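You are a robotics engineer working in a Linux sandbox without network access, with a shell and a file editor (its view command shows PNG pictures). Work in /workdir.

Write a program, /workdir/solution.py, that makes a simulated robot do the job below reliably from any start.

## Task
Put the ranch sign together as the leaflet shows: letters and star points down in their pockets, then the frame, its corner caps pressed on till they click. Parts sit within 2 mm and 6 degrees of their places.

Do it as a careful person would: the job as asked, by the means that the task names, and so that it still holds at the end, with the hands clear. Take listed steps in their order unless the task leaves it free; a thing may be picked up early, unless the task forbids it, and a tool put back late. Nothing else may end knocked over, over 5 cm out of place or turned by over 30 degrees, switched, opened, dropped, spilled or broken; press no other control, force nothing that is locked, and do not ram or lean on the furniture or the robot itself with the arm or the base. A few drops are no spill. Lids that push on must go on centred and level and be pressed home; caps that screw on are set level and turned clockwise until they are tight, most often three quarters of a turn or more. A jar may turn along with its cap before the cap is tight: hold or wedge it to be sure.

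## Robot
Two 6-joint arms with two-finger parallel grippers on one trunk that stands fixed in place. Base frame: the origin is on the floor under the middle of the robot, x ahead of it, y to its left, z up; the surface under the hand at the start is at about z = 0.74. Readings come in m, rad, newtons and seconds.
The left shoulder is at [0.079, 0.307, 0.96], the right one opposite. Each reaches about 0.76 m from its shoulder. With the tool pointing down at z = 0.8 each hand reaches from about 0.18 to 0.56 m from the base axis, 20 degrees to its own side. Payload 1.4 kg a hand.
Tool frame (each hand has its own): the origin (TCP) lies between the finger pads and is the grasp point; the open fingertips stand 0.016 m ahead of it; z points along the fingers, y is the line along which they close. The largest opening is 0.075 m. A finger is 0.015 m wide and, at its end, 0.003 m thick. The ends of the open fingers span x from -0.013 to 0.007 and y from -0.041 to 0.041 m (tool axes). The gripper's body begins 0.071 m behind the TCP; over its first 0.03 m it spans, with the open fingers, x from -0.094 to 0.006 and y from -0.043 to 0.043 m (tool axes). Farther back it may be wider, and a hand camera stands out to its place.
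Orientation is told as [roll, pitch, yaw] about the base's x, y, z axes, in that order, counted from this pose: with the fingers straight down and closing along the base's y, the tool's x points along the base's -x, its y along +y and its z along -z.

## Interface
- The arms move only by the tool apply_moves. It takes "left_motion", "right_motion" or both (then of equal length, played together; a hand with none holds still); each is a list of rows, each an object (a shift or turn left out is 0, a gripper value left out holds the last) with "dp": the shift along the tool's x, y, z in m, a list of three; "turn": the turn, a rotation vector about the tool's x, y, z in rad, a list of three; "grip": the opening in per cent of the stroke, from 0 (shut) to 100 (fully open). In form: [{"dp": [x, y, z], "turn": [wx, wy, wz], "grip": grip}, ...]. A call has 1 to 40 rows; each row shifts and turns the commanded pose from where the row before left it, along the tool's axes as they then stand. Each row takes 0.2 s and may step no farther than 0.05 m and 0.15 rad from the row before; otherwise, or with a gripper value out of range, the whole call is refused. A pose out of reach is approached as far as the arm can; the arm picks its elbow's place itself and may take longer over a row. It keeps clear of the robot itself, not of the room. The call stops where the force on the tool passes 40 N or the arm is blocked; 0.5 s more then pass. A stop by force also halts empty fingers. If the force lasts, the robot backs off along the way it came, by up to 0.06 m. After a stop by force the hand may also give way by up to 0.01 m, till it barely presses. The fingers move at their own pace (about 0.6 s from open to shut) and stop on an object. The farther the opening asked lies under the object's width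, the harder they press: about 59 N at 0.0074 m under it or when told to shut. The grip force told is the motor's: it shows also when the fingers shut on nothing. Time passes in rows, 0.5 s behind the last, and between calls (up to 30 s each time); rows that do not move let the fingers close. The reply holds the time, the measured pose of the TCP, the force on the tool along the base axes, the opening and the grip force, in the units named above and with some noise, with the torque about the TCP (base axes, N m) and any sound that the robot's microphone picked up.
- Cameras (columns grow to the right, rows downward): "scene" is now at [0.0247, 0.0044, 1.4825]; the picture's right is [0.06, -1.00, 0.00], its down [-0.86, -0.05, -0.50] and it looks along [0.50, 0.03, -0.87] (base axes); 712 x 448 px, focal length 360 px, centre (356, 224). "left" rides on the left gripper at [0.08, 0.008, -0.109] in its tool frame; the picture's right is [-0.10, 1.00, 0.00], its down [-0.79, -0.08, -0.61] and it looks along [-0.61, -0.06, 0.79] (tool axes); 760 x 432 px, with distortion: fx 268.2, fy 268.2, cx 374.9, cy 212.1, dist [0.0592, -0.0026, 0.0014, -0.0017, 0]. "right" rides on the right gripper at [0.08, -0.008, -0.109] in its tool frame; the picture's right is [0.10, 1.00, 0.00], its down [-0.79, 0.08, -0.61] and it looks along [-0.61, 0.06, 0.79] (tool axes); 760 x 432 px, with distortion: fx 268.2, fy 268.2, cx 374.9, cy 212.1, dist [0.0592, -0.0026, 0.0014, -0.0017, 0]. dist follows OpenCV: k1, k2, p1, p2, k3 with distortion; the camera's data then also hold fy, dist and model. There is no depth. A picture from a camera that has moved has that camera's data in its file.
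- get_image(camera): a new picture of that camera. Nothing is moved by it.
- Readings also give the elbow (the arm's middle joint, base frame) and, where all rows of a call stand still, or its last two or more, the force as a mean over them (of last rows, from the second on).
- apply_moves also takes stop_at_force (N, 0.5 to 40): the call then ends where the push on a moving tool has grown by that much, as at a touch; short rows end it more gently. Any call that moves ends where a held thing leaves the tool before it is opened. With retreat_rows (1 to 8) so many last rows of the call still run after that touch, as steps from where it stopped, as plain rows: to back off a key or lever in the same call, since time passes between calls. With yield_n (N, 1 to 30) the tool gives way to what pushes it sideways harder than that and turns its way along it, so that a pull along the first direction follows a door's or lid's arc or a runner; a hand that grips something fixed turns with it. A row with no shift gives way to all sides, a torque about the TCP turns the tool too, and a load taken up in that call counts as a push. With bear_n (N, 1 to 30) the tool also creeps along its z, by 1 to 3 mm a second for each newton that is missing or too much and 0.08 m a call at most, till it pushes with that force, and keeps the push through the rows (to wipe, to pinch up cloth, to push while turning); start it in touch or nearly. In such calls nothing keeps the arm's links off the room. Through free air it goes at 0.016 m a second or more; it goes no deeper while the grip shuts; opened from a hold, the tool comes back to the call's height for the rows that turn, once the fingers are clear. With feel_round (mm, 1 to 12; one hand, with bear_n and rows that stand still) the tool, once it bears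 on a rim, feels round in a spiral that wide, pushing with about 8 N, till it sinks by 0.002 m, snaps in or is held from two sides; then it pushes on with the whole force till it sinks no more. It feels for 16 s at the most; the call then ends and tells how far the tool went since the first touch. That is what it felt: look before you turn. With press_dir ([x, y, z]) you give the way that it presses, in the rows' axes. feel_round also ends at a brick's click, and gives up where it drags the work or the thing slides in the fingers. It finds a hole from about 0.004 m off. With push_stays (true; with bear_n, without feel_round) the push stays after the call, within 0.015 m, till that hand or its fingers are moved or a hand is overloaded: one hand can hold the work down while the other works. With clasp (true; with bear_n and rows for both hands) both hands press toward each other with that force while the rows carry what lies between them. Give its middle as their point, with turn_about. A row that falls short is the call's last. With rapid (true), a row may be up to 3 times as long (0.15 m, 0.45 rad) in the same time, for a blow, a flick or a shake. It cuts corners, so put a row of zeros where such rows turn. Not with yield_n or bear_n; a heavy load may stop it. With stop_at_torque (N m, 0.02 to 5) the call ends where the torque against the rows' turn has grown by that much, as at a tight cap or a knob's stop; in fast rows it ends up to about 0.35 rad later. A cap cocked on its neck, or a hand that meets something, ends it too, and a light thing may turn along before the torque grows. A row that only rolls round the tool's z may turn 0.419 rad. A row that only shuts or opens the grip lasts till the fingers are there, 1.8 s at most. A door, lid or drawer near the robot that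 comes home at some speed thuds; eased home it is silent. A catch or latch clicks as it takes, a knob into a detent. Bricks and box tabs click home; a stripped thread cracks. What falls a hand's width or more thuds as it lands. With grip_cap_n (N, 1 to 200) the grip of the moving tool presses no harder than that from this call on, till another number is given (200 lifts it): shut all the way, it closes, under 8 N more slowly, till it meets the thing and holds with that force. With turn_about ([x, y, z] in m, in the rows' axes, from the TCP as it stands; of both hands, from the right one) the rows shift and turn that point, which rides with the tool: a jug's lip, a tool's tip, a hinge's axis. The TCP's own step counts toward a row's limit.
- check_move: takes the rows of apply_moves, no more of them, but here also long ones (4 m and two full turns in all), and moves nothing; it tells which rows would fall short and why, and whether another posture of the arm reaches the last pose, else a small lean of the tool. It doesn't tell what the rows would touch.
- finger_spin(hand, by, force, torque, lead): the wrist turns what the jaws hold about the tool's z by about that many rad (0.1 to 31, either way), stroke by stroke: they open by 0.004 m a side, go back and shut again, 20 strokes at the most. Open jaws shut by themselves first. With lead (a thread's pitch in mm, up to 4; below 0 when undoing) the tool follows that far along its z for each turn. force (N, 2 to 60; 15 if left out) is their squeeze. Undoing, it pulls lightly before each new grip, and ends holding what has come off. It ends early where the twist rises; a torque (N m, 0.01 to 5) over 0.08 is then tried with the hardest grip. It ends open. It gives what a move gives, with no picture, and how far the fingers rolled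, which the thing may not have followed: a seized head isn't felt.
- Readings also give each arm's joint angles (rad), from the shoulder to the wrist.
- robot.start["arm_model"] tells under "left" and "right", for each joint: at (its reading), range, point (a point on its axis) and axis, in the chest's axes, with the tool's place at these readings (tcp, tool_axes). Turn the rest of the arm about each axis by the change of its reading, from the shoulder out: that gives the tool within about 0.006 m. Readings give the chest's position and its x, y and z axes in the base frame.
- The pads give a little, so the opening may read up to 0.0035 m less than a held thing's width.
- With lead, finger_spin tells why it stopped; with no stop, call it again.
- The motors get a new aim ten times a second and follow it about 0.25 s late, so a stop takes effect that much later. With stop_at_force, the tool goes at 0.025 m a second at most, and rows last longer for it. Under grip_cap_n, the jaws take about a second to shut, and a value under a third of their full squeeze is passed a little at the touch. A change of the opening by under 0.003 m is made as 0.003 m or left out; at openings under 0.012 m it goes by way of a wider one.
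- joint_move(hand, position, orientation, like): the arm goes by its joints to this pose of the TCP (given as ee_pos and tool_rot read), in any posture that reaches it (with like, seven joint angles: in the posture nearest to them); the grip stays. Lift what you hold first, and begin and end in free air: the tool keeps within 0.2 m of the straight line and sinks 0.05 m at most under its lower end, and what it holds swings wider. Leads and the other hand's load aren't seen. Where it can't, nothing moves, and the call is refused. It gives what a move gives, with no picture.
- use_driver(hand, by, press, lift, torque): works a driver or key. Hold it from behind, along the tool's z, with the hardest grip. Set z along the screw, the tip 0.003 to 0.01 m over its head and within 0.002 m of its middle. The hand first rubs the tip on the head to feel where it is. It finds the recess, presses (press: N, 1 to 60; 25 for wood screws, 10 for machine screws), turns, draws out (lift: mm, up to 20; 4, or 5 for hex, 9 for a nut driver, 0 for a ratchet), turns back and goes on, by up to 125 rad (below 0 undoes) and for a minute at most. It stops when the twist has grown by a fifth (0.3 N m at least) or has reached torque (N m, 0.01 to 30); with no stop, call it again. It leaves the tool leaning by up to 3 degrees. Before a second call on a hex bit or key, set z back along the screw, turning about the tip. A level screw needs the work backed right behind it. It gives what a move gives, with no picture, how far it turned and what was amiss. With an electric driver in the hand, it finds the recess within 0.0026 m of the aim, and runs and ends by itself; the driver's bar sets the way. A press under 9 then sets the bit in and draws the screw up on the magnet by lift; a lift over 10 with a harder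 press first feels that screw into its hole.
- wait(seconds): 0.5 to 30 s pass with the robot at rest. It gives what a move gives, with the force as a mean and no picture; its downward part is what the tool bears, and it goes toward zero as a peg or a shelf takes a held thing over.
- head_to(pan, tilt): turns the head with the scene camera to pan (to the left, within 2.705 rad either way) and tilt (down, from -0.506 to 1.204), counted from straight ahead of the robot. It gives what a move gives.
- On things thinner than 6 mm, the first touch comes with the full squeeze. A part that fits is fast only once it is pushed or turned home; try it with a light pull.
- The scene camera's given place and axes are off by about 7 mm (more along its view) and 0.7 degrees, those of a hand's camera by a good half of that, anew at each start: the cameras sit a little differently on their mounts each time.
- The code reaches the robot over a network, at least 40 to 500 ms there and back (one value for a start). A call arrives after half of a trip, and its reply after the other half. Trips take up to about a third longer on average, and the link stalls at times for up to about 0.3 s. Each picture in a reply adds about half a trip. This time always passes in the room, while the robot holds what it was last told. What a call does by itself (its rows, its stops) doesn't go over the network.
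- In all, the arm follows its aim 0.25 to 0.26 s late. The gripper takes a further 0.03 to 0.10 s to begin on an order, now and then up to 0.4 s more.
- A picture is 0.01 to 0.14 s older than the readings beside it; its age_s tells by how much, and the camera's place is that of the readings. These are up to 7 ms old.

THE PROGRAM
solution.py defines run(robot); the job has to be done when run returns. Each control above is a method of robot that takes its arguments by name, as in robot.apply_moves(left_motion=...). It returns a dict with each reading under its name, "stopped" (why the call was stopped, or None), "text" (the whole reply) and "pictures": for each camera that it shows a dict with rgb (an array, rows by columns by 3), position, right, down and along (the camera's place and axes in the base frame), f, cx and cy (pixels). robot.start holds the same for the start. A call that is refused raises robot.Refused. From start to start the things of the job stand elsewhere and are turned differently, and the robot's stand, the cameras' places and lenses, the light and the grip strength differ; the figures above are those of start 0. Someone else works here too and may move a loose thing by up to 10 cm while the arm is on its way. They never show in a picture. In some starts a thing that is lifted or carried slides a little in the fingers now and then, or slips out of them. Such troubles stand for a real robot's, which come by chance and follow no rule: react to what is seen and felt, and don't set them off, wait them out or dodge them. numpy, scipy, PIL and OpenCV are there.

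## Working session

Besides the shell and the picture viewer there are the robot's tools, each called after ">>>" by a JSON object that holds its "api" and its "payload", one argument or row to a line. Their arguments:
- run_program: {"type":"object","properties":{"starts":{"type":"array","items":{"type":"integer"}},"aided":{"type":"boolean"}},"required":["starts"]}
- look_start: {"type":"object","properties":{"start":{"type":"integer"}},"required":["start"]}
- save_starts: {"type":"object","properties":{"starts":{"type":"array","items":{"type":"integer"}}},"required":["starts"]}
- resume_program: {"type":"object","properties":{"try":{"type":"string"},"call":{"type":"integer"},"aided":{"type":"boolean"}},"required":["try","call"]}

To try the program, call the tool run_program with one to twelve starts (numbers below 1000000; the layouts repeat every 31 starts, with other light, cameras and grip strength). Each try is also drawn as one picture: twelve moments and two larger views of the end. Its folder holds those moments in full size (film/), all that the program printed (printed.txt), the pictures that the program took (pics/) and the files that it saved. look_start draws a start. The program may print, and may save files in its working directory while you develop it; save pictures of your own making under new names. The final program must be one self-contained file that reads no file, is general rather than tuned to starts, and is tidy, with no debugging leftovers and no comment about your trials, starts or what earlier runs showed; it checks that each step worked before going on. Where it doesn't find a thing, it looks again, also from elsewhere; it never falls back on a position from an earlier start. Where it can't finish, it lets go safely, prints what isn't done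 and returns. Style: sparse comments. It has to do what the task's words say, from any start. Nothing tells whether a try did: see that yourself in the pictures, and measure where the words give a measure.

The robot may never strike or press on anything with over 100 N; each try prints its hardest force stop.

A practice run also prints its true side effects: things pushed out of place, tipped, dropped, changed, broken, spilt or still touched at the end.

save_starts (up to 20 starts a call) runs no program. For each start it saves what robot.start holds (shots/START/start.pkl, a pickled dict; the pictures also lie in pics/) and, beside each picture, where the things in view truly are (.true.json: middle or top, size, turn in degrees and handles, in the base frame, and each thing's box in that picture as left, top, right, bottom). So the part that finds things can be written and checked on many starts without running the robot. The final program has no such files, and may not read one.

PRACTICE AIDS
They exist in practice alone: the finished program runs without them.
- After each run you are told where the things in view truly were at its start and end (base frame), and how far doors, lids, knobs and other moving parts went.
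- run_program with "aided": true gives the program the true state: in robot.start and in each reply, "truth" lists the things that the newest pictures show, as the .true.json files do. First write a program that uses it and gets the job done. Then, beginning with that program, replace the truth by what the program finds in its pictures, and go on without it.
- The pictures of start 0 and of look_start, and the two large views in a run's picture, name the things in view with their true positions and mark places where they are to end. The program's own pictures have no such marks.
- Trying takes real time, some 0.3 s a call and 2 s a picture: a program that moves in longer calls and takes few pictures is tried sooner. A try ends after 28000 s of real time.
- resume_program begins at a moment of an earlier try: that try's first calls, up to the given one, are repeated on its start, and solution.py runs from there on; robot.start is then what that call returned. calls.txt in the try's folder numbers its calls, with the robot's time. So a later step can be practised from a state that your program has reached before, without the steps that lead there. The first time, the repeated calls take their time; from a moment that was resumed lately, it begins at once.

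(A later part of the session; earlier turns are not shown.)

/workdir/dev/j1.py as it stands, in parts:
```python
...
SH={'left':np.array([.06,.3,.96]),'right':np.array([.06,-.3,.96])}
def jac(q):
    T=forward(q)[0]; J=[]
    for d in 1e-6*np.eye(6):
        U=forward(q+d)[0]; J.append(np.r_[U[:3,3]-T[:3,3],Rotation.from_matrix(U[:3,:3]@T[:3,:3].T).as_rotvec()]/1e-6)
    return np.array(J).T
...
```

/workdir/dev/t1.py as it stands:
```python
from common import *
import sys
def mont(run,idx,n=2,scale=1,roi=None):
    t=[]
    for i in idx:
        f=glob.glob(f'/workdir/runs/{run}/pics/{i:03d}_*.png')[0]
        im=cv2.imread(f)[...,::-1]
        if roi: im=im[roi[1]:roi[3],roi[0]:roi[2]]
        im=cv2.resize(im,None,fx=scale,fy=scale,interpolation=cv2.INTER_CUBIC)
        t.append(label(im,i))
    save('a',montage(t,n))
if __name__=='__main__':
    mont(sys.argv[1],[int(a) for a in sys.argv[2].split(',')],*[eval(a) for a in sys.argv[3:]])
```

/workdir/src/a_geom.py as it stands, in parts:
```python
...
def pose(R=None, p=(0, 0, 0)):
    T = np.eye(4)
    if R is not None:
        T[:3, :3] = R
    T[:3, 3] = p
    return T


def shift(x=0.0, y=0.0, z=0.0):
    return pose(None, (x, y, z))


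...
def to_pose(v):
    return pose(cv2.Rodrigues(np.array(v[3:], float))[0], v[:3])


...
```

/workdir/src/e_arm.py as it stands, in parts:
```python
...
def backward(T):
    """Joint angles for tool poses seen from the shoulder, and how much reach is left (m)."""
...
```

>>> {"api": "run_program", "payload": {
  "starts": [4,24,3],
  "aided": true
}}

```text
start 4: the program ran to its end; ended at 279 s after 192 calls; force stops 0; side effects: none; picture: runs/011_start4/film.png
truly, at the start (base frame, m): wooden r letter middle [0.269, -0.348, 0.749], turned 151.0 degrees; wooden a letter middle [0.413, -0.239, 0.749], turned -121.0 degrees; wooden n letter middle [0.472, -0.329, 0.749], turned -98.0 degrees; wooden c letter middle [0.215, 0.017, 0.749], turned -126.0 degrees; wooden h letter middle [0.264, -0.436, 0.749], turned 36.0 degrees; star point middle [0.231, -0.191, 0.751], turned 19.0 degrees; star point middle [0.599, -0.331, 0.751], turned 28.0 degrees; star point middle [0.299, -0.186, 0.751], turned 167.0 degrees; star point middle [0.371, -0.371, 0.751], turned 23.0 degrees; star point middle [0.486, -0.189, 0.751], turned -79.0 degrees; short frame rail middle [0.315, 0.286, 0.748], turned 6.0 degrees; long frame rail middle [0.389, 0.387, 0.748], turned 1.0 degrees; short frame rail middle [0.396, 0.538, 0.748], turned -171.0 degrees; long frame rail middle [0.37, 0.443, 0.748], turned -3.0 degrees; corner cap middle [0.397, -0.174, 0.748], turned -173.0 degrees; corner cap middle [0.298, -0.269, 0.748], turned 117.0 degrees
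truly, at the end (base frame, m): wooden r letter middle [0.269, -0.348, 0.749], turned 151.0 degrees; wooden a letter middle [0.413, -0.239, 0.749], turned -121.0 degrees; wooden n letter middle [0.472, -0.329, 0.749], turned -98.0 degrees; wooden c letter middle [0.215, 0.017, 0.749], turned -126.0 degrees; wooden h letter middle [0.264, -0.436, 0.749], turned 36.0 degrees; star point middle [0.231, -0.191, 0.751], turned 19.0 degrees; star point middle [0.599, -0.331, 0.751], turned 28.0 degrees; star point middle [0.299, -0.186, 0.751], turned 167.0 degrees; star point middle [0.371, -0.371, 0.751], turned 23.0 degrees; star point middle [0.486, -0.189, 0.751], turned -79.0 degrees; short frame rail middle [0.315, 0.286, 0.748], turned 6.0 degrees; long frame rail middle [0.389, 0.387, 0.748], turned 1.0 degrees; short frame rail middle [0.396, 0.538, 0.748], turned -171.0 degrees; long frame rail middle [0.37, 0.443, 0.748], turned -3.0 degrees; corner cap middle [0.397, -0.174, 0.748], turned -173.0 degrees; corner cap middle [0.298, -0.269, 0.748], turned 117.0 degrees
[]
real 265 cpu 1

start 24: the program ran to its end; ended at 216 s after 195 calls; force stops 1, the hardest at 40 N; side effects: none; picture: runs/011_start24/film.png
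truly, at the start (base frame, m): wooden r letter middle [0.29, -0.453, 0.749], turned 78.0 degrees; wooden a letter middle [0.41, -0.236, 0.749], turned -71.0 degrees; wooden n letter middle [0.395, -0.405, 0.749], turned 97.0 degrees; wooden c letter middle [0.227, -0.319, 0.749], turned 155.0 degrees; wooden h letter middle [0.25, -0.539, 0.749], turned -115.0 degrees; star point middle [0.599, -0.313, 0.751], turned -116.0 degrees; star point middle [0.347, -0.522, 0.751], turned -155.0 degrees; star point middle [0.325, -0.285, 0.751], turned -105.0 degrees; star point middle [0.219, -0.147, 0.751], turned 145.0 degrees; star point middle [0.311, -0.347, 0.751], turned -173.0 degrees; short frame rail middle [0.289, 0.219, 0.748], turned 175.0 degrees; long frame rail middle [0.385, 0.352, 0.748], turned 1.0 degrees; short frame rail middle [0.346, 0.298, 0.748], turned -1.0 degrees; long frame rail middle [0.414, 0.459, 0.748], turned 5.0 degrees; corner cap middle [0.533, -0.298, 0.748], turned 154.0 degrees; corner cap middle [0.549, -0.049, 0.748], turned 112.0 degrees
truly, at the end (base frame, m): wooden r letter middle [0.29, -0.453, 0.749], turned 78.0 degrees; wooden a letter middle [0.41, -0.236, 0.749], turned -71.0 degrees; wooden n letter middle [0.395, -0.405, 0.749], turned 97.0 degrees; wooden c letter middle [0.227, -0.319, 0.749], turned 155.0 degrees; wooden h letter middle [0.25, -0.539, 0.749], turned -115.0 degrees; star point middle [0.599, -0.313, 0.751], turned -116.0 degrees; star point middle [0.347, -0.522, 0.751], turned -155.0 degrees; star point middle [0.325, -0.285, 0.751], turned -105.0 degrees; star point middle [0.219, -0.147, 0.751], turned 145.0 degrees; star point middle [0.311, -0.347, 0.751], turned -173.0 degrees; short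 frame rail middle [0.289, 0.219, 0.748], turned 175.0 degrees; long frame rail middle [0.385, 0.352, 0.748], turned 1.0 degrees; short frame rail middle [0.346, 0.298, 0.748], turned -1.0 degrees; long frame rail middle [0.414, 0.459, 0.748], turned 5.0 degrees; corner cap middle [0.533, -0.298, 0.748], turned 154.0 degrees; corner cap middle [0.549, -0.049, 0.748], turned 112.0 degrees
[]
   STOP stopped in row 2 (left hand): the force on the tool passed its limit at 40 N (the readings are from after the stop); the commanded pose is now the mea
real 218 cpu 1

start 3: the program ran to its end; ended at 228 s after 192 calls; force stops 0; side effects: none; picture: runs/011_start3/film.png
truly, at the start (base frame, m): wooden r letter middle [0.292, -0.487, 0.749], turned 48.0 degrees; wooden a letter middle [0.5, -0.335, 0.749], turned -173.0 degrees; wooden n letter middle [0.287, -0.35, 0.749], turned 87.0 degrees; wooden c letter middle [0.263, -0.093, 0.749], turned -55.0 degrees; wooden h letter middle [0.399, -0.21, 0.749], turned 86.0 degrees; star point middle [0.365, -0.398, 0.751], turned 55.0 degrees; star point middle [0.278, -0.263, 0.751], turned 104.0 degrees; star point middle [0.708, -0.373, 0.751], turned -14.0 degrees; star point middle [0.566, -0.458, 0.751], turned 102.0 degrees; star point middle [0.425, -0.441, 0.751], turned 174.0 degrees; short frame rail middle [0.367, 0.231, 0.748], turned 168.0 degrees; long frame rail middle [0.506, 0.359, 0.748], turned 8.0 degrees; short frame rail middle [0.42, 0.293, 0.748], turned 1.0 degrees; long frame rail middle [0.441, 0.489, 0.748], turned -160.0 degrees; corner cap middle [0.48, -0.402, 0.748], turned -107.0 degrees; corner cap middle [0.507, -0.215, 0.748], turned 90.0 degrees
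truly, at the end (base frame, m): wooden r letter middle [0.292, -0.487, 0.749], turned 48.0 degrees; wooden a letter middle [0.5, -0.335, 0.749], turned -173.0 degrees; wooden n letter middle [0.287, -0.35, 0.749], turned 87.0 degrees; wooden c letter middle [0.263, -0.093, 0.749], turned -55.0 degrees; wooden h letter middle [0.399, -0.21, 0.749], turned 86.0 degrees; star point middle [0.365, -0.398, 0.751], turned 55.0 degrees; star point middle [0.278, -0.263, 0.751], turned 104.0 degrees; star point middle [0.708, -0.373, 0.751], turned -14.0 degrees; star point middle [0.566, -0.458, 0.751], turned 102.0 degrees; star point middle [0.425, -0.441, 0.751], turned 174.0 degrees; short frame rail middle [0.367, 0.231, 0.748], turned 168.0 degrees; long frame rail middle [0.506, 0.359, 0.748], turned 8.0 degrees; short frame rail middle [0.42, 0.293, 0.748], turned 1.0 degrees; long frame rail middle [0.441, 0.489, 0.748], turned -160.0 degrees; corner cap middle [0.48, -0.402, 0.748], turned -107.0 degrees; corner cap middle [0.507, -0.215, 0.748], turned 90.0 degrees
[]
real 225 cpu 1
```

```bash
cd /workdir/dev; cat > j4.py <<'E'
from j1 import *
def tr(run,h):
    L=pickle.load(open(f'/workdir/runs/{run}/log.pkl','rb')); C=None; out=[]
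    for i,l in enumerate(L):
        r=l['reply']; a=l['args']
        if l['name']=='joint_move' and a['hand']==h: C=pose(Rotation.from_euler('xyz',a['orientation']).as_matrix()@DOWN,a['position']); l['tag']='jump'
        elif l['name']=='apply_moves' and h+'_motion' in a:
            for row in a[h+'_motion']: C=C@to_pose(list(row.get('dp',[0]*3))+list(row.get('turn',[0]*3)))
        elif l['name']!='wait': continue
        T=pose(Rotation.from_euler('xyz',r[h+'_tool_rot']).as_matrix()@DOWN,r[h+'_ee_pos'])
        if r['stopped']: C=T; l['tag']='stop'
        q=backward(shift(*-SH[h])@T)[0]; aim=backward(shift(*-SH[h])@C)[0]
        out.append(dict(i=i,q=q,aim=aim,F=np.r_[r[h+'_contact_force'],r[h+'_wrist_torque']],tag=l['tag'],T=T,C=C))
    return out
if __name__=='__main__':
  np.set_printoptions(precision=1)
  for run in ('011_start4','011_start24','011_start3'):
    for h in SH:
        o=tr(run,h); print(run,h)
        for lo,hi in((0,56),(56,112)):
            W=[k for k in range(max(lo,1),hi) if o[k]['tag']=='wait' and k+1<len(o)]
            S=np.array([np.sign(o[k]['aim']-o[k-2]['aim']) for k in W]); A,B,C=(np.array([(o[k+d]['aim']-o[k+d]['q'])*1e3 for k in W]) for d in(-1,0,1)); n=np.array([o[k-1]['tag'] for k in W])
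            f=np.array([(B[S[:,j]>0,j].mean()-B[S[:,j]<0,j].mean())/2 for j in range(6)]); m=(B-S*f).mean(0)
            print('  fr',f,'mid',m,'res',(B-S*f-m).std(0),'creep',((A-B)*S).mean(0),'more',((C-B)*S).mean(0),((C-B)*S).std(0))
            if h=='left': print('      by n',*[((B-m)*S)[n==t].mean(0) for t in('n2','n4','n8')])
  o=tr('011_start4','left')
  for r in o:
    if r['tag'] in('press','shear','twist'): print(r['tag'],((r['aim']-r['q'])*1e3).round().astype(int),(-jac(r['q']).T@r['F']).round(2).tolist(),r['F'][:3],(r['T'][:3,3]*1e3))
E
python j4.py
```

```text
011_start4 left
  fr [ 5.  17.6  6.2  8.   8.8  8.6] mid [ 0.2  2.2 -5.8  3.2  1.3 -0.9] res [1.7 8.1 9.1 7.  4.  3. ] creep [ 0.3  0.5  0.7 -0.1  0.2 -0. ] more [ 0.6  2.  -0.9 -1.6 -0.3  0.3] [1.7 4.8 8.3 6.2 3.2 2.6]
      by n [ 4.7 23.5 13.8  4.1  7.4  7.3] [ 6.1 14.7  6.3  7.6 10.9  9.7] [ 4.1 14.5 -1.5 12.3  8.2  8.9]
  fr [ 5.3 14.4  6.3  4.2  8.5  7.3] mid [ 0.  -1.6 -4.4  2.2 -0.8 -0.6] res [2.  2.1 3.9 4.3 1.9 2.5] creep [ 0.5  0.7  0.8  0.6 -0.3 -0. ] more [-0.3  0.3 -0.6  1.4  1.2  0.1] [2.3 3.7 5.4 3.2 3.2 3.2]
      by n [ 6.4 14.5  5.3  4.4  7.4  6. ] [ 4.3 14.2  6.4  2.7  8.7  7.3] [ 5.2 14.6  7.3  5.6  9.3  8.7]
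011_start4 right
  fr [ 3.4 18.1  4.4  6.3  6.5  8.4] mid [ 0.3 -3.   0.1 -1.  -0.   0.9] res [1.6 4.9 7.1 5.5 2.3 1.9] creep [ 0.4  1.1 -0.4  0.5  0.5  0.1] more [ 0.9  0.1 -1.8 -2.3  0.   0.3] [1.5 4.2 7.  5.3 3.6 3.1]Traceback (most recent call last):
  File "/workdir/dev/j4.py", line 21, in <module>
    W=[k for k in range(max(lo,1),hi) if o[k]['tag']=='wait' and k+1<len(o)]
                                         ~^^^
IndexError: list index out of range
```

```bash
cd /workdir/dev; cat > j5.py <<'E'
from j4 import *
np.set_printoptions(precision=1)
for run in ('011_start4','011_start24','011_start3'):
    for h in SH:
        o=tr(run,h); print(run,h)
        for lo,hi in((0,56),(56,111)):
            W=[k for k in range(max(lo,1),hi) if o[k]['tag']=='wait']
            S=np.array([np.sign(o[k]['aim']-o[k-2]['aim']) for k in W]); A,B,C=(np.array([(o[k+d]['aim']-o[k+d]['q'])*1e3 for k in W]) for d in(-1,0,1)); n=np.array([o[k-1]['tag'] for k in W])
            J=np.array([jac(o[k]['q']) for k in W]); w=np.r_[1,1,1,.1,.1,.1]
            M=np.concatenate([J*S[:,None,:],J],2); y=np.einsum('kij,kj->ki',J,B)
            x=np.linalg.lstsq((M*w[:,None]).reshape(-1,12),(y*w).ravel(),rcond=None)[0]
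            nom=np.einsum('kij,kj->ki',J,B-S*Arm.FRICTION*1e3-Arm.SAG*1e3); more=np.einsum('kij,kj->ki',J,C-B)
            print('  fr',x[:6],'mid',x[6:],'res',(y-M@x).std(0),'nom',np.sqrt((nom**2).mean(0)),'more',more.std(0))
o=tr('011_start4','left')
for r in o:
    if r['tag'] in('press','shear','twist'): print(r['tag'],((r['aim']-r['q'])*1e3).round().astype(int),(-jac(r['q']).T@r['F']).round(2).tolist(),r['F'][:3],(r['T'][:3,3]*1e3))
E
python j5.py
```

```text
011_start4 left
  fr [ 5.3 19.6  9.9  2.8  7.5  8.8] mid [ 0.1  2.3 -6.   3.4  1.8 -1.1] res [1.5 0.8 4.1 3.7 8.5 3.1] nom [1.7 1.1 4.7 3.9 9.9 3.8] more [1.4 0.7 2.2 2.9 6.8 3.4]
  fr [ 5.3 15.1  7.   4.3 10.1  8.2] mid [ 0.1 -1.7 -4.3  2.  -0.8 -0.5] res [0.6 0.6 1.  2.5 2.2 1.9] nom [1.1 1.1 1.1 2.6 3.2 1.9] more [1.  0.7 1.1 3.3 3.3 2.5]
011_start4 right
  fr [ 3.6 17.4  5.1  4.1  5.1  8.9] mid [ 0.3 -3.4  0.7 -1.6 -0.1  0.9] res [0.9 0.7 1.5 2.3 4.7 2.3] nom [1.4 0.9 2.  2.1 6.2 2. ] more [1.1 0.8 1.8 2.8 5.4 3.4]
  fr [ 4.3 15.8  6.3  5.6  5.6  8.5] mid [ 0.5 -1.3 -5.2  2.8 -0.6  0.2] res [0.7 0.8 0.6 2.6 2.2 1.4] nom [1.2 0.9 1.  2.2 3.1 1.6] more [1.1 0.6 1.  3.8 3.5 3. ]
011_start24 left
  fr [ 5.5 17.3  7.7  7.4  7.8  8. ] mid [-0.3 -2.9 -0.5 -1.7  0.1  0.8] res [0.8 0.6 1.  2.1 3.5 2. ] nom [0.9 1.  1.3 2.5 4.8 2.7] more [1.4 0.8 1.4 2.8 5.5 2.5]
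  fr [ 5.  15.3  7.2  7.   6.   9.4] mid [-0.4 -1.8 -0.5  0.5  0.6  0.8] res [0.6 0.5 0.9 2.5 3.5 1.8] nom [1.  0.7 1.  2.1 4.4 3.8] more [0.9 0.5 1.3 2.  5.6 2.9]
011_start24 right
  fr [ 4.1 19.   6.5  3.9  6.2  8.9] mid [ 0.6 -2.4 -4.2  2.4 -0.5  0.7] res [1.2 0.7 1.7 2.  5.1 2.1] nom [1.6 0.8 2.4 1.6 6.9 2.7] more [1.2 0.7 2.2 2.5 5.7 2.6]
  fr [ 3.2 16.3  7.2  4.7  6.1  7.9] mid [ 0.2 -1.9 -1.6 -0.2 -0.3 -0.2] res [0.9 0.7 1.3 2.4 5.  2.1] nom [1.2 0.8 1.3 2.3 5.9 2.1] more [1.4 0.7 1.3 3.3 6.  2.5]
011_start3 left
  fr [ 4.7 15.5  6.7  7.6  5.8  7.3] mid [ 0.7 -2.9 -1.2  0.3 -0.7 -0.1] res [0.6 0.3 0.7 2.  3.1 1.8] nom [1.  0.4 0.8 1.9 4.5 2.2] more [1.1 0.4 1.1 2.6 6.  2.4]
  fr [ 4.8 17.3  4.7  4.5  5.7  5.8] mid [-0.2 -5.  -0.6 -1.9  1.5  0.4] res [1.3 0.5 1.4 2.1 5.3 2.4] nom [2.1 0.7 2.3 2.3 8.8 2.1] more [1.7 0.5 1.7 2.2 6.2 2.9]
011_start3 right
  fr [ 4.  15.2  8.4  5.3  7.8  7.2] mid [ 0.3 -1.5 -2.2 -0.2  0.   0.4] res [0.8 0.4 0.6 2.4 3.1 2.3] nom [0.9 0.5 0.7 2.6 3.3 2.2] more [1.1 0.4 0.8 3.1 3.9 2.7]
  fr [ 4.4 17.4  7.4  3.7  6.9  7.7] mid [ 0.5 -1.1 -2.6  1.2 -1.2  0.3] res [1.  0.6 1.6 2.2 4.7 2.4] nom [1.1 0.6 1.9 2.4 5.2 2.4] more [1.4 0.8 2.  3.2 6.8 2.8]
press [ 4 18 -2  4  6  5] [0.1, 0.1, 0.01, -0.07, 0.05, 0.01] [-0.2 -0.2  0.4] [418.5 135.3 802.8]
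press [ 4 17  0 -1  5  6] [-0.17, 0.34, 0.09, -0.17, -0.04, 0.01] [0.  0.4 1.2] [418.  135.7 796.9]
press [ 5 19 -2 -1  5  7] [0.1, 0.41, 0.29, 0.02, 0.07, 0.03] [ 0.2 -0.4  1. ] [417.9 135.4 791.4]
press [ 4 14  1 -1  6  6] [0.04, -0.31, -0.87, -0.65, 0.05, -0.01] [-2.4  1.   0.4] [418.1 135.6 784.1]
press [ 4 16  4 -4  5  6] [0.15, 0.17, -0.1, -0.2, 0.06, 0.07] [-0.8 -0.2  0.8] [418.8 135.3 779.5]
press [ 5 16  7 -6  5  6] [0.14, 1.16, 0.53, -0.13, 0.09, 0.04] [-0.3 -0.3  3.1] [419.4 134.9 774.1]
press [  5  28  11 -22   5   7] [0.03, 1.98, 0.91, -0.26, 0.03, -0.01] [-0.1  0.   5.4] [419.4 134.8 773.9]
press [  4  40  15 -38   5   6] [0.27, 2.7, 0.66, -0.9, 0.16, 0.04] [-2.4  0.3  8.4] [419.5 135.  773.7]
press [  5  53  16 -52   5   7] [-0.1, 3.7, 1.26, -0.9, 0.02, 0.03] [-1.6  0.9 10.9] [419.2 134.9 773.3]
press [  5  66  19 -68   5   7] [-0.01, 4.67, 1.54, -1.17, 0.04, -0.02] [-2.3  1.1 13.8] [419.2 134.8 773.2]
press [  5  80  20 -83   5   7] [0.01, 5.36, 1.83, -1.3, 0.08, -0.02] [-2.4  1.1 15.8] [419.1 134.8 773.1]
press [  5  93  21 -98   5   7] [0.25, 6.97, 2.79, -1.28, 0.22, 0.05] [-2.1  0.2 19.7] [419.2 134.9 772.9]
shear [   9   92   16 -115    9   11] [0.4, 5.69, 1.12, -2.21, 0.3, 0.02] [-5.5  1.4 18.1] [420.2 135.  773. ]
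shear [  13   92    9 -133   17   14] [0.47, 6.03, 1.43, -2.15, 0.3, 0.01] [-4.9  1.  18.6] [420.7 135.1 773.3]
shear [   1   81   43 -120   18    1] [-0.07, 7.46, 3.76, -0.69, 0.13, 0.05] [ 0.9 -0.3 19.7] [419.4 134.5 773.2]
shear [  -3   81   48 -102   17   -5] [-0.4, 7.44, 3.57, -0.8, 0.01, -0.05] [ 0.4  1.  20.1] [418.  133.5 772.7]
shear [ -9  81  56 -86  14 -11] [-0.49, 7.7, 4.08, -0.44, -0.04, -0.08] [ 1.5  0.8 20.3] [417.5 133.2 772.8]
shear [   2   90   25 -101   13    2] [-0.1, 6.0, 1.64, -1.81, 0.05, -0.01] [-4.   2.1 18.3] [419.2 134.7 772.7]
shear [  14   82   44 -110   20   15] [0.51, 7.33, 3.63, -0.71, 0.4, 0.14] [-0.1 -1.5 19.5] [419.6 135.7 773. ]
shear [  19   80   47 -103   46   22] [0.39, 7.4, 3.57, -0.78, 0.41, 0.17] [-0.4 -1.1 19.9] [419.9 136.6 772.8]
shear [  -7   89   26 -101   43   -3] [-0.15, 6.01, 1.59, -1.86, 0.17, -0.04] [-4.1  2.4 18.4] [419.  133.5 772.9]
shear [ -11   87   28 -114   15  -11] [-0.3, 5.69, 1.67, -1.65, 0.02, -0.06] [-3.   2.3 17.1] [418.8 132.9 772.8]
shear [ -16   87   27 -125   -7  -18] [-0.89, 6.64, 1.98, -1.91, -0.26, -0.13] [-2.8  3.8 19.8] [418.7 131.6 773.2]
shear [  10   80   45 -122   -4    6] [0.35, 7.61, 3.62, -0.92, 0.24, 0.05] [-0.2 -0.9 20.5] [419.5 134.4 773.2]
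twist [   6   79   47 -123    1    7] [-0.07, 6.08, 2.2, -1.41, 0.15, 0.05] [-2.1  1.1 17.7] [419.8 134.9 773. ]
twist [  -4   83   38 -114   35   -4] [-0.16, 7.64, 3.27, -1.2, 0.23, -0.02] [-1.   1.  21.1] [419.2 133.6 773.1]
twist [  -3   87   29 -101   30   -3] [0.14, 5.84, 1.84, -1.65, 0.26, 0.0] [-2.9  1.  17.2] [419.7 133.7 773.3]
twist [  -3   77   48 -124   34   -5] [-0.01, 7.43, 3.39, -1.02, 0.28, 0.02] [-0.3  0.2 20.2] [419.2 133.6 773.1]
twist [  -4   84   37 -112   32   13] [0.32, 6.87, 2.87, -1.18, 0.31, 0.08] [-1.6 -0.2 19.2] [419.1 133.5 773.1]
twist [   0   84   38 -113   26  -16] [-0.01, 7.3, 3.22, -1.06, 0.18, -0.02] [-0.8  0.5 20. ] [419.4 134.1 773.1]
twist [  -4   86   34 -109   38   -6] [0.03, 6.88, 2.43, -1.58, 0.13, -0.06] [-2.8  1.3 19.9] [419.  133.3 773.1]
twist [   8   82   43 -118   -2    8] [0.02, 6.54, 2.86, -1.0, 0.07, -0.0] [-0.8  0.3 18. ] [419.7 134.5 773.2]
twist [   4   80   48 -129    7    4] [0.09, 7.64, 3.23, -1.22, 0.17, -0.01] [-1.7  0.6 21.6] [419.2 134.9 772.8]
twist [   5   88   32 -107    5    6] [0.18, 5.88, 1.58, -1.83, 0.17, 0.01] [-4.2  1.4 18. ] [419.8 134.7 773.1]
twist [   6   85   36 -111    6  -13] [0.28, 5.99, 2.05, -1.43, 0.22, -0.04] [-2.9  0.7 17.5] [419.8 134.8 773.1]
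twist [   4   86   35 -110   11    9] [-0.54, 5.77, 2.21, -1.22, -0.07, -0.01] [-1.1  1.9 16.6] [419.3 133.8 773.2]
press [-1 -1 11 -8  8  7] [0.15, 0.3, 0.28, 0.1, 0.07, 0.01] [ 0.1 -0.4  0.7] [440.1 136.4 799. ]
press [-2  9  9 -7  8  5] [0.32, 0.51, 0.41, 0.15, 0.14, 0.04] [-0.1 -0.8  1.2] [441.4 136.6 796.5]
press [-2 13  6 -8  8  5] [0.04, 0.06, -0.01, -0.04, 0.03, 0.04] [-0.2 -0.1  0.3] [440.7 136.9 791.3]
press [ -1  13  10 -14   8   6] [-0.15, 0.38, 0.3, 0.08, -0.06, 0.0] [0.3 0.2 1. ] [440.8 136.4 785.7]
press [-1 11  8 -8  7  7] [0.27, 0.25, 0.07, -0.04, 0.12, 0.03] [-0.5 -0.5  0.9] [441.2 136.2 778.9]
press [-3 15  0 -6  9  4] [0.29, 0.19, 0.07, -0.03, 0.15, 0.05] [-0.4 -0.6  0.7] [439.6 137.8 772.5]
press [ -2  19   4 -11   8   4] [-0.28, 0.79, 0.25, -0.05, -0.09, -0.0] [-0.5  0.9  2.6] [440.7 136.9 768.7]
press [ -1  32   7 -12   9   4] [-0.22, 1.86, 0.77, 0.09, -0.1, -0.01] [-1.1  1.   5.5] [443.6 134.9 768.3]
press [ 0 44  8 -7  7  5] [0.02, 1.74, 0.88, 0.21, -0.0, -0.02] [-0.7  0.3  4.8] [447.7 133.1 768. ]
press [-1 54 12  1  6  6] [0.37, 3.19, 1.09, 0.11, 0.1, 0.03] [-3.4  0.5  9.5] [452.8 131.4 767.7]
press [-1 64 11 14  8  5] [-0.07, 4.01, 0.69, -0.22, -0.07, -0.06] [-5.9  2.8 12.9] [457.4 128.9 767. ]
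press [-1 74 11 29  7  4] [-0.05, 4.54, 1.56, 0.31, -0.02, 0.0] [-4.3  2.  13.1] [462.7 126.7 766.7]
press [-2 81 12 46  6  4] [0.31, 5.58, 1.62, 0.31, 0.09, 0.03] [-6.6  2.1 16.3] [468.2 124.9 765.6]
shear [ 5 78 13 51  4 10] [-0.08, 5.24, 0.42, -0.39, -0.07, -0.0] [-9.5  4.2 16.8] [475.9 122.2 765.7]
shear [12 80  8 50  0 12] [0.65, 4.99, 1.13, 0.03, 0.2, 0.08] [-7.3  1.5 14.6] [481.5 120.8 765.7]
shear [-1 53 37 87  8 -1] [-0.24, 5.66, 2.92, 1.14, -0.13, -0.03] [-2.1  1.5 14. ] [480.6 119.2 765.2]
shear [ -7  43  39 124   8  -6] [-0.3, 4.06, 3.06, 1.43, -0.1, -0.04] [1.7 0.1 8.5] [479.6 118.6 765. ]
shear [ -9  32  43 150  -4  -6] [-0.44, 3.38, 3.29, 1.64, -0.21, -0.06] [ 3.9 -0.6  5.8] [477.3 118.8 764.3]
shear [  2  57  20 110  -8   5] [0.37, 4.02, 1.89, 0.76, 0.04, 0.04] [-2.7  0.2 10.2] [479.8 120.7 764.8]
shear [ 12  51  32 105   5  16] [0.78, 4.77, 2.68, 1.16, 0.25, 0.07] [-2.  -1.  11.4] [479.9 121.4 764.8]
shear [ 18  46  35 116  32  21] [1.29, 4.39, 2.75, 1.26, 0.5, 0.23] [-1.5 -2.6 10. ] [480.1 122.7 764.8]
shear [ -5  58  19 110  21  -2] [-0.39, 3.93, 1.86, 0.77, -0.14, -0.04] [-1.9  1.8  9.9] [479.1 119.2 765.1]
shear [-13  64  15  99   2 -12] [-0.49, 3.9, 1.43, 0.49, -0.22, -0.09] [-3.1  2.6 10.5] [478.9 118.4 765.2]
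shear [-17  68  11  89 -26 -17] [-1.01, 4.78, 1.5, 0.41, -0.51, -0.15] [-4.2  4.3 13.3] [478.6 117.  765.2]
shear [  7  56  32  89 -20   5] [0.26, 4.73, 2.33, 0.9, -0.05, 0.05] [-2.6  0.3 11.9] [479.9 120.4 765.2]
twist [  4  56  29  94 -13   9] [-0.08, 4.98, 2.99, 1.27, -0.03, 0.08] [-0.7  0.3 11.7] [480.3 121.  765.3]
twist [ -2  56  25 102  12  -3] [-0.11, 4.49, 1.96, 0.75, -0.02, -0.05] [-2.9  1.7 11.6] [479.6 119.2 765. ]
twist [ -1  63  23 100   9  -3] [0.09, 3.92, 1.98, 0.73, 0.04, -0.01] [-1.9  0.7  9.6] [480.  119.2 766. ]
twist [ 1 56 34 86  6 -1] [0.39, 5.21, 2.61, 1.02, 0.09, 0.02] [-2.8  0.3 13. ] [479.6 119.  765.5]
twist [ -4  57  25 102  11  14] [0.09, 4.63, 1.83, 0.66, 0.03, 0.07] [-3.9  1.4 12.3] [479.7 119.4 765.2]
twist [  1  57  26 101   3  -8] [0.34, 4.46, 2.54, 1.08, 0.09, -0.01] [-1.4 -0.1 10.6] [479.7 119.4 765.3]
twist [ -4  59  17 116  17  -7] [0.27, 3.92, 2.32, 0.99, 0.05, 0.03] [-0.9 -0.2  9.2] [479.5 118.6 765.2]
twist [  6  55  28  99 -17   9] [0.12, 5.01, 2.03, 0.75, -0.11, -0.02] [-4.1  1.4 13.2] [480.2 119.9 764.9]
twist [  3  49  31  98 -11   8] [-0.03, 4.18, 2.4, 1.1, -0.11, 0.01] [-1.   0.4 10. ] [479.8 120.4 764.4]
twist [  5  57  17 118 -16   8] [0.3, 3.68, 2.21, 1.0, 0.02, 0.04] [-0.9 -0.4  8.5] [480.  120.3 764.8]
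twist [  6  57  19 114 -16  -7] [0.73, 3.81, 1.82, 0.77, 0.19, 0.03] [-2.8 -0.5  9.5] [480.1 120.5 764.9]
twist [  2  57  20 111  -9  11] [-0.02, 3.54, 1.67, 0.69, -0.08, 0.04] [-2.1  0.8  8.9] [480.  120.2 764.9]
```

```bash
cd /workdir/dev; cat > j6.py <<'E'
from j4 import *
np.set_printoptions(precision=1)
for run,h,lo in (('011_start4','left',0),('011_start3','left',56)):
    o=tr(run,h); print(run,h,o[lo]['q'].round(2).tolist())
    for k in range(lo+1,lo+55):
        if o[k]['tag']=='wait':
            f=lambda v:' '.join('%4d'%x for x in np.round(v*1e3))
            e=lambda r:np.r_[r['C'][:3,3]-r['T'][:3,3]]
            print(o[k-1]['tag'],'d',f(o[k]['aim']-o[k-2]['aim']),' lead',f(o[k]['aim']-o[k]['q']),' d',f(o[k+1]['aim']-o[k]['aim']),' dq',f(o[k+1]['q']-o[k]['q']))
E
python j6.py
```

```text
011_start4 left [-0.0, 0.92, 1.01, 0.89, 0.18, -0.53]
n2 d   30   57   48  -58  -53   59  lead    4   47   13  -11    4    9  d   11   14   11   -5   -9    9  dq   11   11   15  -14  -16   13
n4 d  -35  -52  -55   52   48  -55  lead   -8   -9  -14    9   11  -11  d  -12   -4  -14    9   13   -6  dq  -15    1  -15   12   16   -5
n8 d   34   47  -51  -58  -59  -49  lead    5   16   -4  -18   -1  -15  d    4   11   -7   -9   -7  -11  dq    3    3   -4   -9   -6  -12
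n2 d  -31  -53   54   59   54   46  lead   -5  -20    3    4    8    5  d   -7   -8   14   13   13   11  dq   -4   -7    8   11   11   11
n4 d   32   53  -54  -52  -47   58  lead    3   19  -13   -4  -10    6  d    6   15   -6   -9  -13   15  dq    3    9   -1  -12  -13   13
n8 d  -28  -59   55   50   55  -57  lead   -4  -11  -14   20    7   -9  d  -11  -12   15   11    4  -11  dq  -11   -8    2   17    4  -13
n2 d   30   51  -47  -46  -56   56  lead    8   24  -26   11   -9    7  d   13   11  -13   -6  -14    9  dq   15   20  -24    4  -15    5
n4 d  -31  -47   57   49   52  -57  lead   -6  -12  -13   16   11   -9  d  -14  -14    6    6    6  -11  dq  -14  -10    0   14    5   -9
n8 d  -34  -48  -49  -60  -51  -55  lead   -2  -18  -15   -1  -15   -5  d   -4   -6   -7  -12  -12  -14  dq   -3   -7    0  -16  -14  -12
n2 d   35   50   56   56   54   58  lead    6   22   -3   18   13    4  d   12   13   10   12   14    8  dq   12   13   23   12   19    3
n4 d   31   52  -46  -51  -60   52  lead    6   19  -17    0   -8   11  d    6   10  -12   -9   -7   12  dq    6    9   -7  -10   -9   13
n8 d  -27  -59   54   49   47  -52  lead   -5  -16   -3   16   10  -11  d   -4  -11    8    9   12   -7  dq   -1  -10    8   14    5   -7
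n2 d   35  -46  -49   53   54  -59  lead    5  -17  -18    8   10  -12  d   14   -4   -9   10    9   -4  dq   13  -12   -8   13    8   -6
n4 d  -34   57   49  -54  -56   49  lead   -4   11    7   -7  -12    6  d  -14    4   10   -5  -11   15  dq  -12   -2   24  -20  -15   15
n8 d  -34  -54  -59  -51  -57   49  lead   -4  -17   -6   -4   -7    8  d   -6  -10  -13   -8   -6   13  dq   -8   -3  -15   -1   -5   14
n2 d   35   46   58   59   50  -45  lead    3   17   14    0   11   -5  d   11    8    9    4   15   -5  dq   10    5   28   -3   12   -2
n4 d   30  -59   59   50  -52   48  lead    8  -18    0   10  -10   13  d   10  -12    8    7   -4    5  dq    8  -15   11    1   -1    8
n8 d  -31   59  -46  -51   48  -57  lead   -3    4    5   -9   11   -8  d   -4    9   -4   -5   11  -12  dq   -5    0    2   -9   13   -8
011_start3 left [0.01, 0.97, 1.04, 0.86, 0.22, -0.46]
n2 d   28   45   58  -50   56   53  lead    4   14    8  -10    9    8  d   11    5    8  -11    7    6  dq    9    5   13  -15    9   10
n4 d  -33  -47  -56   47  -59  -56  lead   -4  -22   -4    0   -5   -5  d   -4   -3   -7   15  -12   -8  dq   -5   -7  -12   17   -7   -7
n8 d   30   52   47   54  -46   52  lead    4   12   -4    1   -4    8  d    7    4    8   11   -7   12  dq    7    3    5    5   -6   13
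n2 d  -28  -56  -55  -50   58  -47  lead   -7  -26   -7   -8    9   -7  d   -7   -4   -5  -13   14   -5  dq   -8   -6  -11   -8   15   -8
n4 d   35  -46   59  -52   56  -53  lead    6  -21    7   -9    6   -3  d   13  -13    8  -15   15   -7  dq   15  -10    4   -7   12   -7
n8 d  -35   47  -47   45  -52   54  lead   -4   12   -7    7   -5    8  d   -6    8  -11   10   -6    6  dq   -6    7  -11    9   -6    3
n2 d   29   55  -55  -59  -56   59  lead    4   15  -11   -2   -6   10  d   14    4   -7  -12   -8    9  dq   15   12  -22  -13   -8    8
n4 d  -27  -47   59   49   57  -54  lead   -7  -23   12    0   11   -6  d  -12  -13    3   14    4   -5  dq  -13  -11    1    9    7   -7
n8 d  -32   55  -59  -54   52  -49  lead   -6    7    4  -16    9   -5  d  -11    7  -13   -4    4  -11  dq  -12    5   -9   -8    9  -14
n2 d  -30  -51   52   55  -46   55  lead   -3  -23   -2    0   -4    8  d   -8  -13   10   10  -11   15  dq   -6  -10   -3    8   -8   16
n4 d   31  -49   49  -51   50   52  lead    4  -31   19  -21   10    5  d    6  -14   11   -7    7    8  dq    4  -18   13  -13   12    5
n8 d   34   47  -52   56  -53  -46  lead    6    9   -1    3   -9   -9  d    7    7   -9    7  -14   -5  dq    8    8  -12   10  -15   -6
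n2 d   29  -50   53   58  -58  -52  lead    6  -21    1   11   -5   -7  d    4   -4    6    4   -9  -12  dq    4   -2   -1    6   -7   -9
n4 d  -28   54  -52  -56   46   55  lead   -3   10    3   -9    3   10  d  -10   11  -11   -8   12   11  dq   -9    8    0   -8   11   12
n8 d   30  -59  -51  -54  -58  -57  lead    5  -28   12  -15   -7   -4  d    6  -15   -9  -14  -10   -6  dq    7  -14    1  -15  -14   -2
n2 d  -32   53   53   48   57  -53  lead   -6   14    5    4   12  -12  d   -8   14    7   14    3   -5  dq   -9   17   11   14    9  -12
n4 d  -33  -57   51   48  -49   49  lead   -7  -24    5    2   -3    5  d  -12   -4    3    4   -7   12  dq  -12   -2    0    3  -10   13
n8 d   34   54  -48  -46   46   49  lead    5   13   -8  -11    7    6  d   14    3  -14  -10   15    6  dq   13    8  -23  -12   15    7
```

```bash
cd /workdir; ls runs/010_start24/pics | tr '\n' ' '; python - <<'E'
import pickle
L=pickle.load(open('runs/010_start24/log.pkl','rb'))
for i,l in enumerate(L):
    r=l['reply']
    if 40<i<62: print(i,l['name'],r.get('right_gripper_width'),r.get('right_grip_force'),r.get('right_ee_pos'),r.get('right_contact_force'))
E
```

```text
000_left.json 000_left.png 000_right.json 000_right.png 000_scene.json 000_scene.png 004_scene.json 004_scene.png 006_right.json 006_right.png 009_right.json 009_right.png 011_right.json 011_right.png 014_right.json 014_right.png 017_right.json 017_right.png 021_right.json 021_right.png 024_right.json 024_right.png 032_right.json 032_right.png 036_right.json 036_right.png 039_right.json 039_right.png 047_right.json 047_right.png 050_right.json 050_right.png 052_right.json 052_right.png 060_right.json 060_right.png 063_right.json 063_right.png 068_right.json 068_right.png 076_right.json 076_right.png 078_right.json 078_right.png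 086_right.json 086_right.png 091_right.json 091_right.png 093_right.json 093_right.png 101_right.json 101_right.png 104_right.json 104_right.png 106_right.json 106_right.png 114_right.json 114_right.png 117_right.json 117_right.png 41 get_image None None None None
42 apply_moves 0.051 56.0 [0.3279, 0.1084, 0.7886] [-0.2, -2.0, -0.5]
43 get_image None None None None
44 apply_moves 0.051 56.0 [0.3296, 0.1077, 0.7859] [-3.4, -5.6, 4.8]
45 apply_moves 0.051 55.6 [0.3324, 0.1206, 0.788] [-1.0, -0.6, -1.2]
46 apply_moves 0.051 56.0 [0.3308, 0.117, 0.7867] [-0.2, 0.5, -0.1]
47 apply_moves 0.051 55.8 [0.3298, 0.114, 0.7882] [0.0, 0.9, -0.5]
48 apply_moves 0.051 55.8 [0.3305, 0.1175, 0.7912] [0.6, -0.9, -0.4]
49 apply_moves 0.051 55.8 [0.3313, 0.1157, 0.7897] [1.6, 3.3, -0.7]
50 get_image None None None None
51 apply_moves 0.051 56.1 [0.331, 0.1137, 0.7847] [0.7, 2.6, 11.1]
52 get_image None None None None
53 apply_moves 0.058 0.4 [0.3308, 0.1075, 0.7791] [-1.7, 0.0, 6.8]
54 apply_moves 0.058 0.1 [0.3252, 0.0867, 0.7859] [-1.6, 0.0, -0.6]
55 apply_moves 0.0541 0.1 [0.3781, -0.2671, 0.8071] [-0.6, -0.1, 0.5]
56 get_image None None None None
57 apply_moves 0.0541 0.0 [0.383, -0.2441, 0.7659] [-0.2, 0.1, 1.4]
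58 apply_moves 0.0541 0.0 [0.3847, -0.2489, 0.7618] [-0.2, -0.1, 2.0]
59 apply_moves 0.0541 0.1 [0.3837, -0.2435, 0.7635] [1.2, 0.3, -0.2]
60 apply_moves 0.0541 0.0 [0.3842, -0.2457, 0.7636] [0.0, -0.4, -0.3]
61 apply_moves 0.0161 55.6 [0.3851, -0.2446, 0.7648] [-1.0, 0.3, 0.7]
```

```bash
cd /workdir; python dev/t1.py 010_start24 63,68,76,21 2 2 "(200,100,560,380)"
```

```text
(no output)
```

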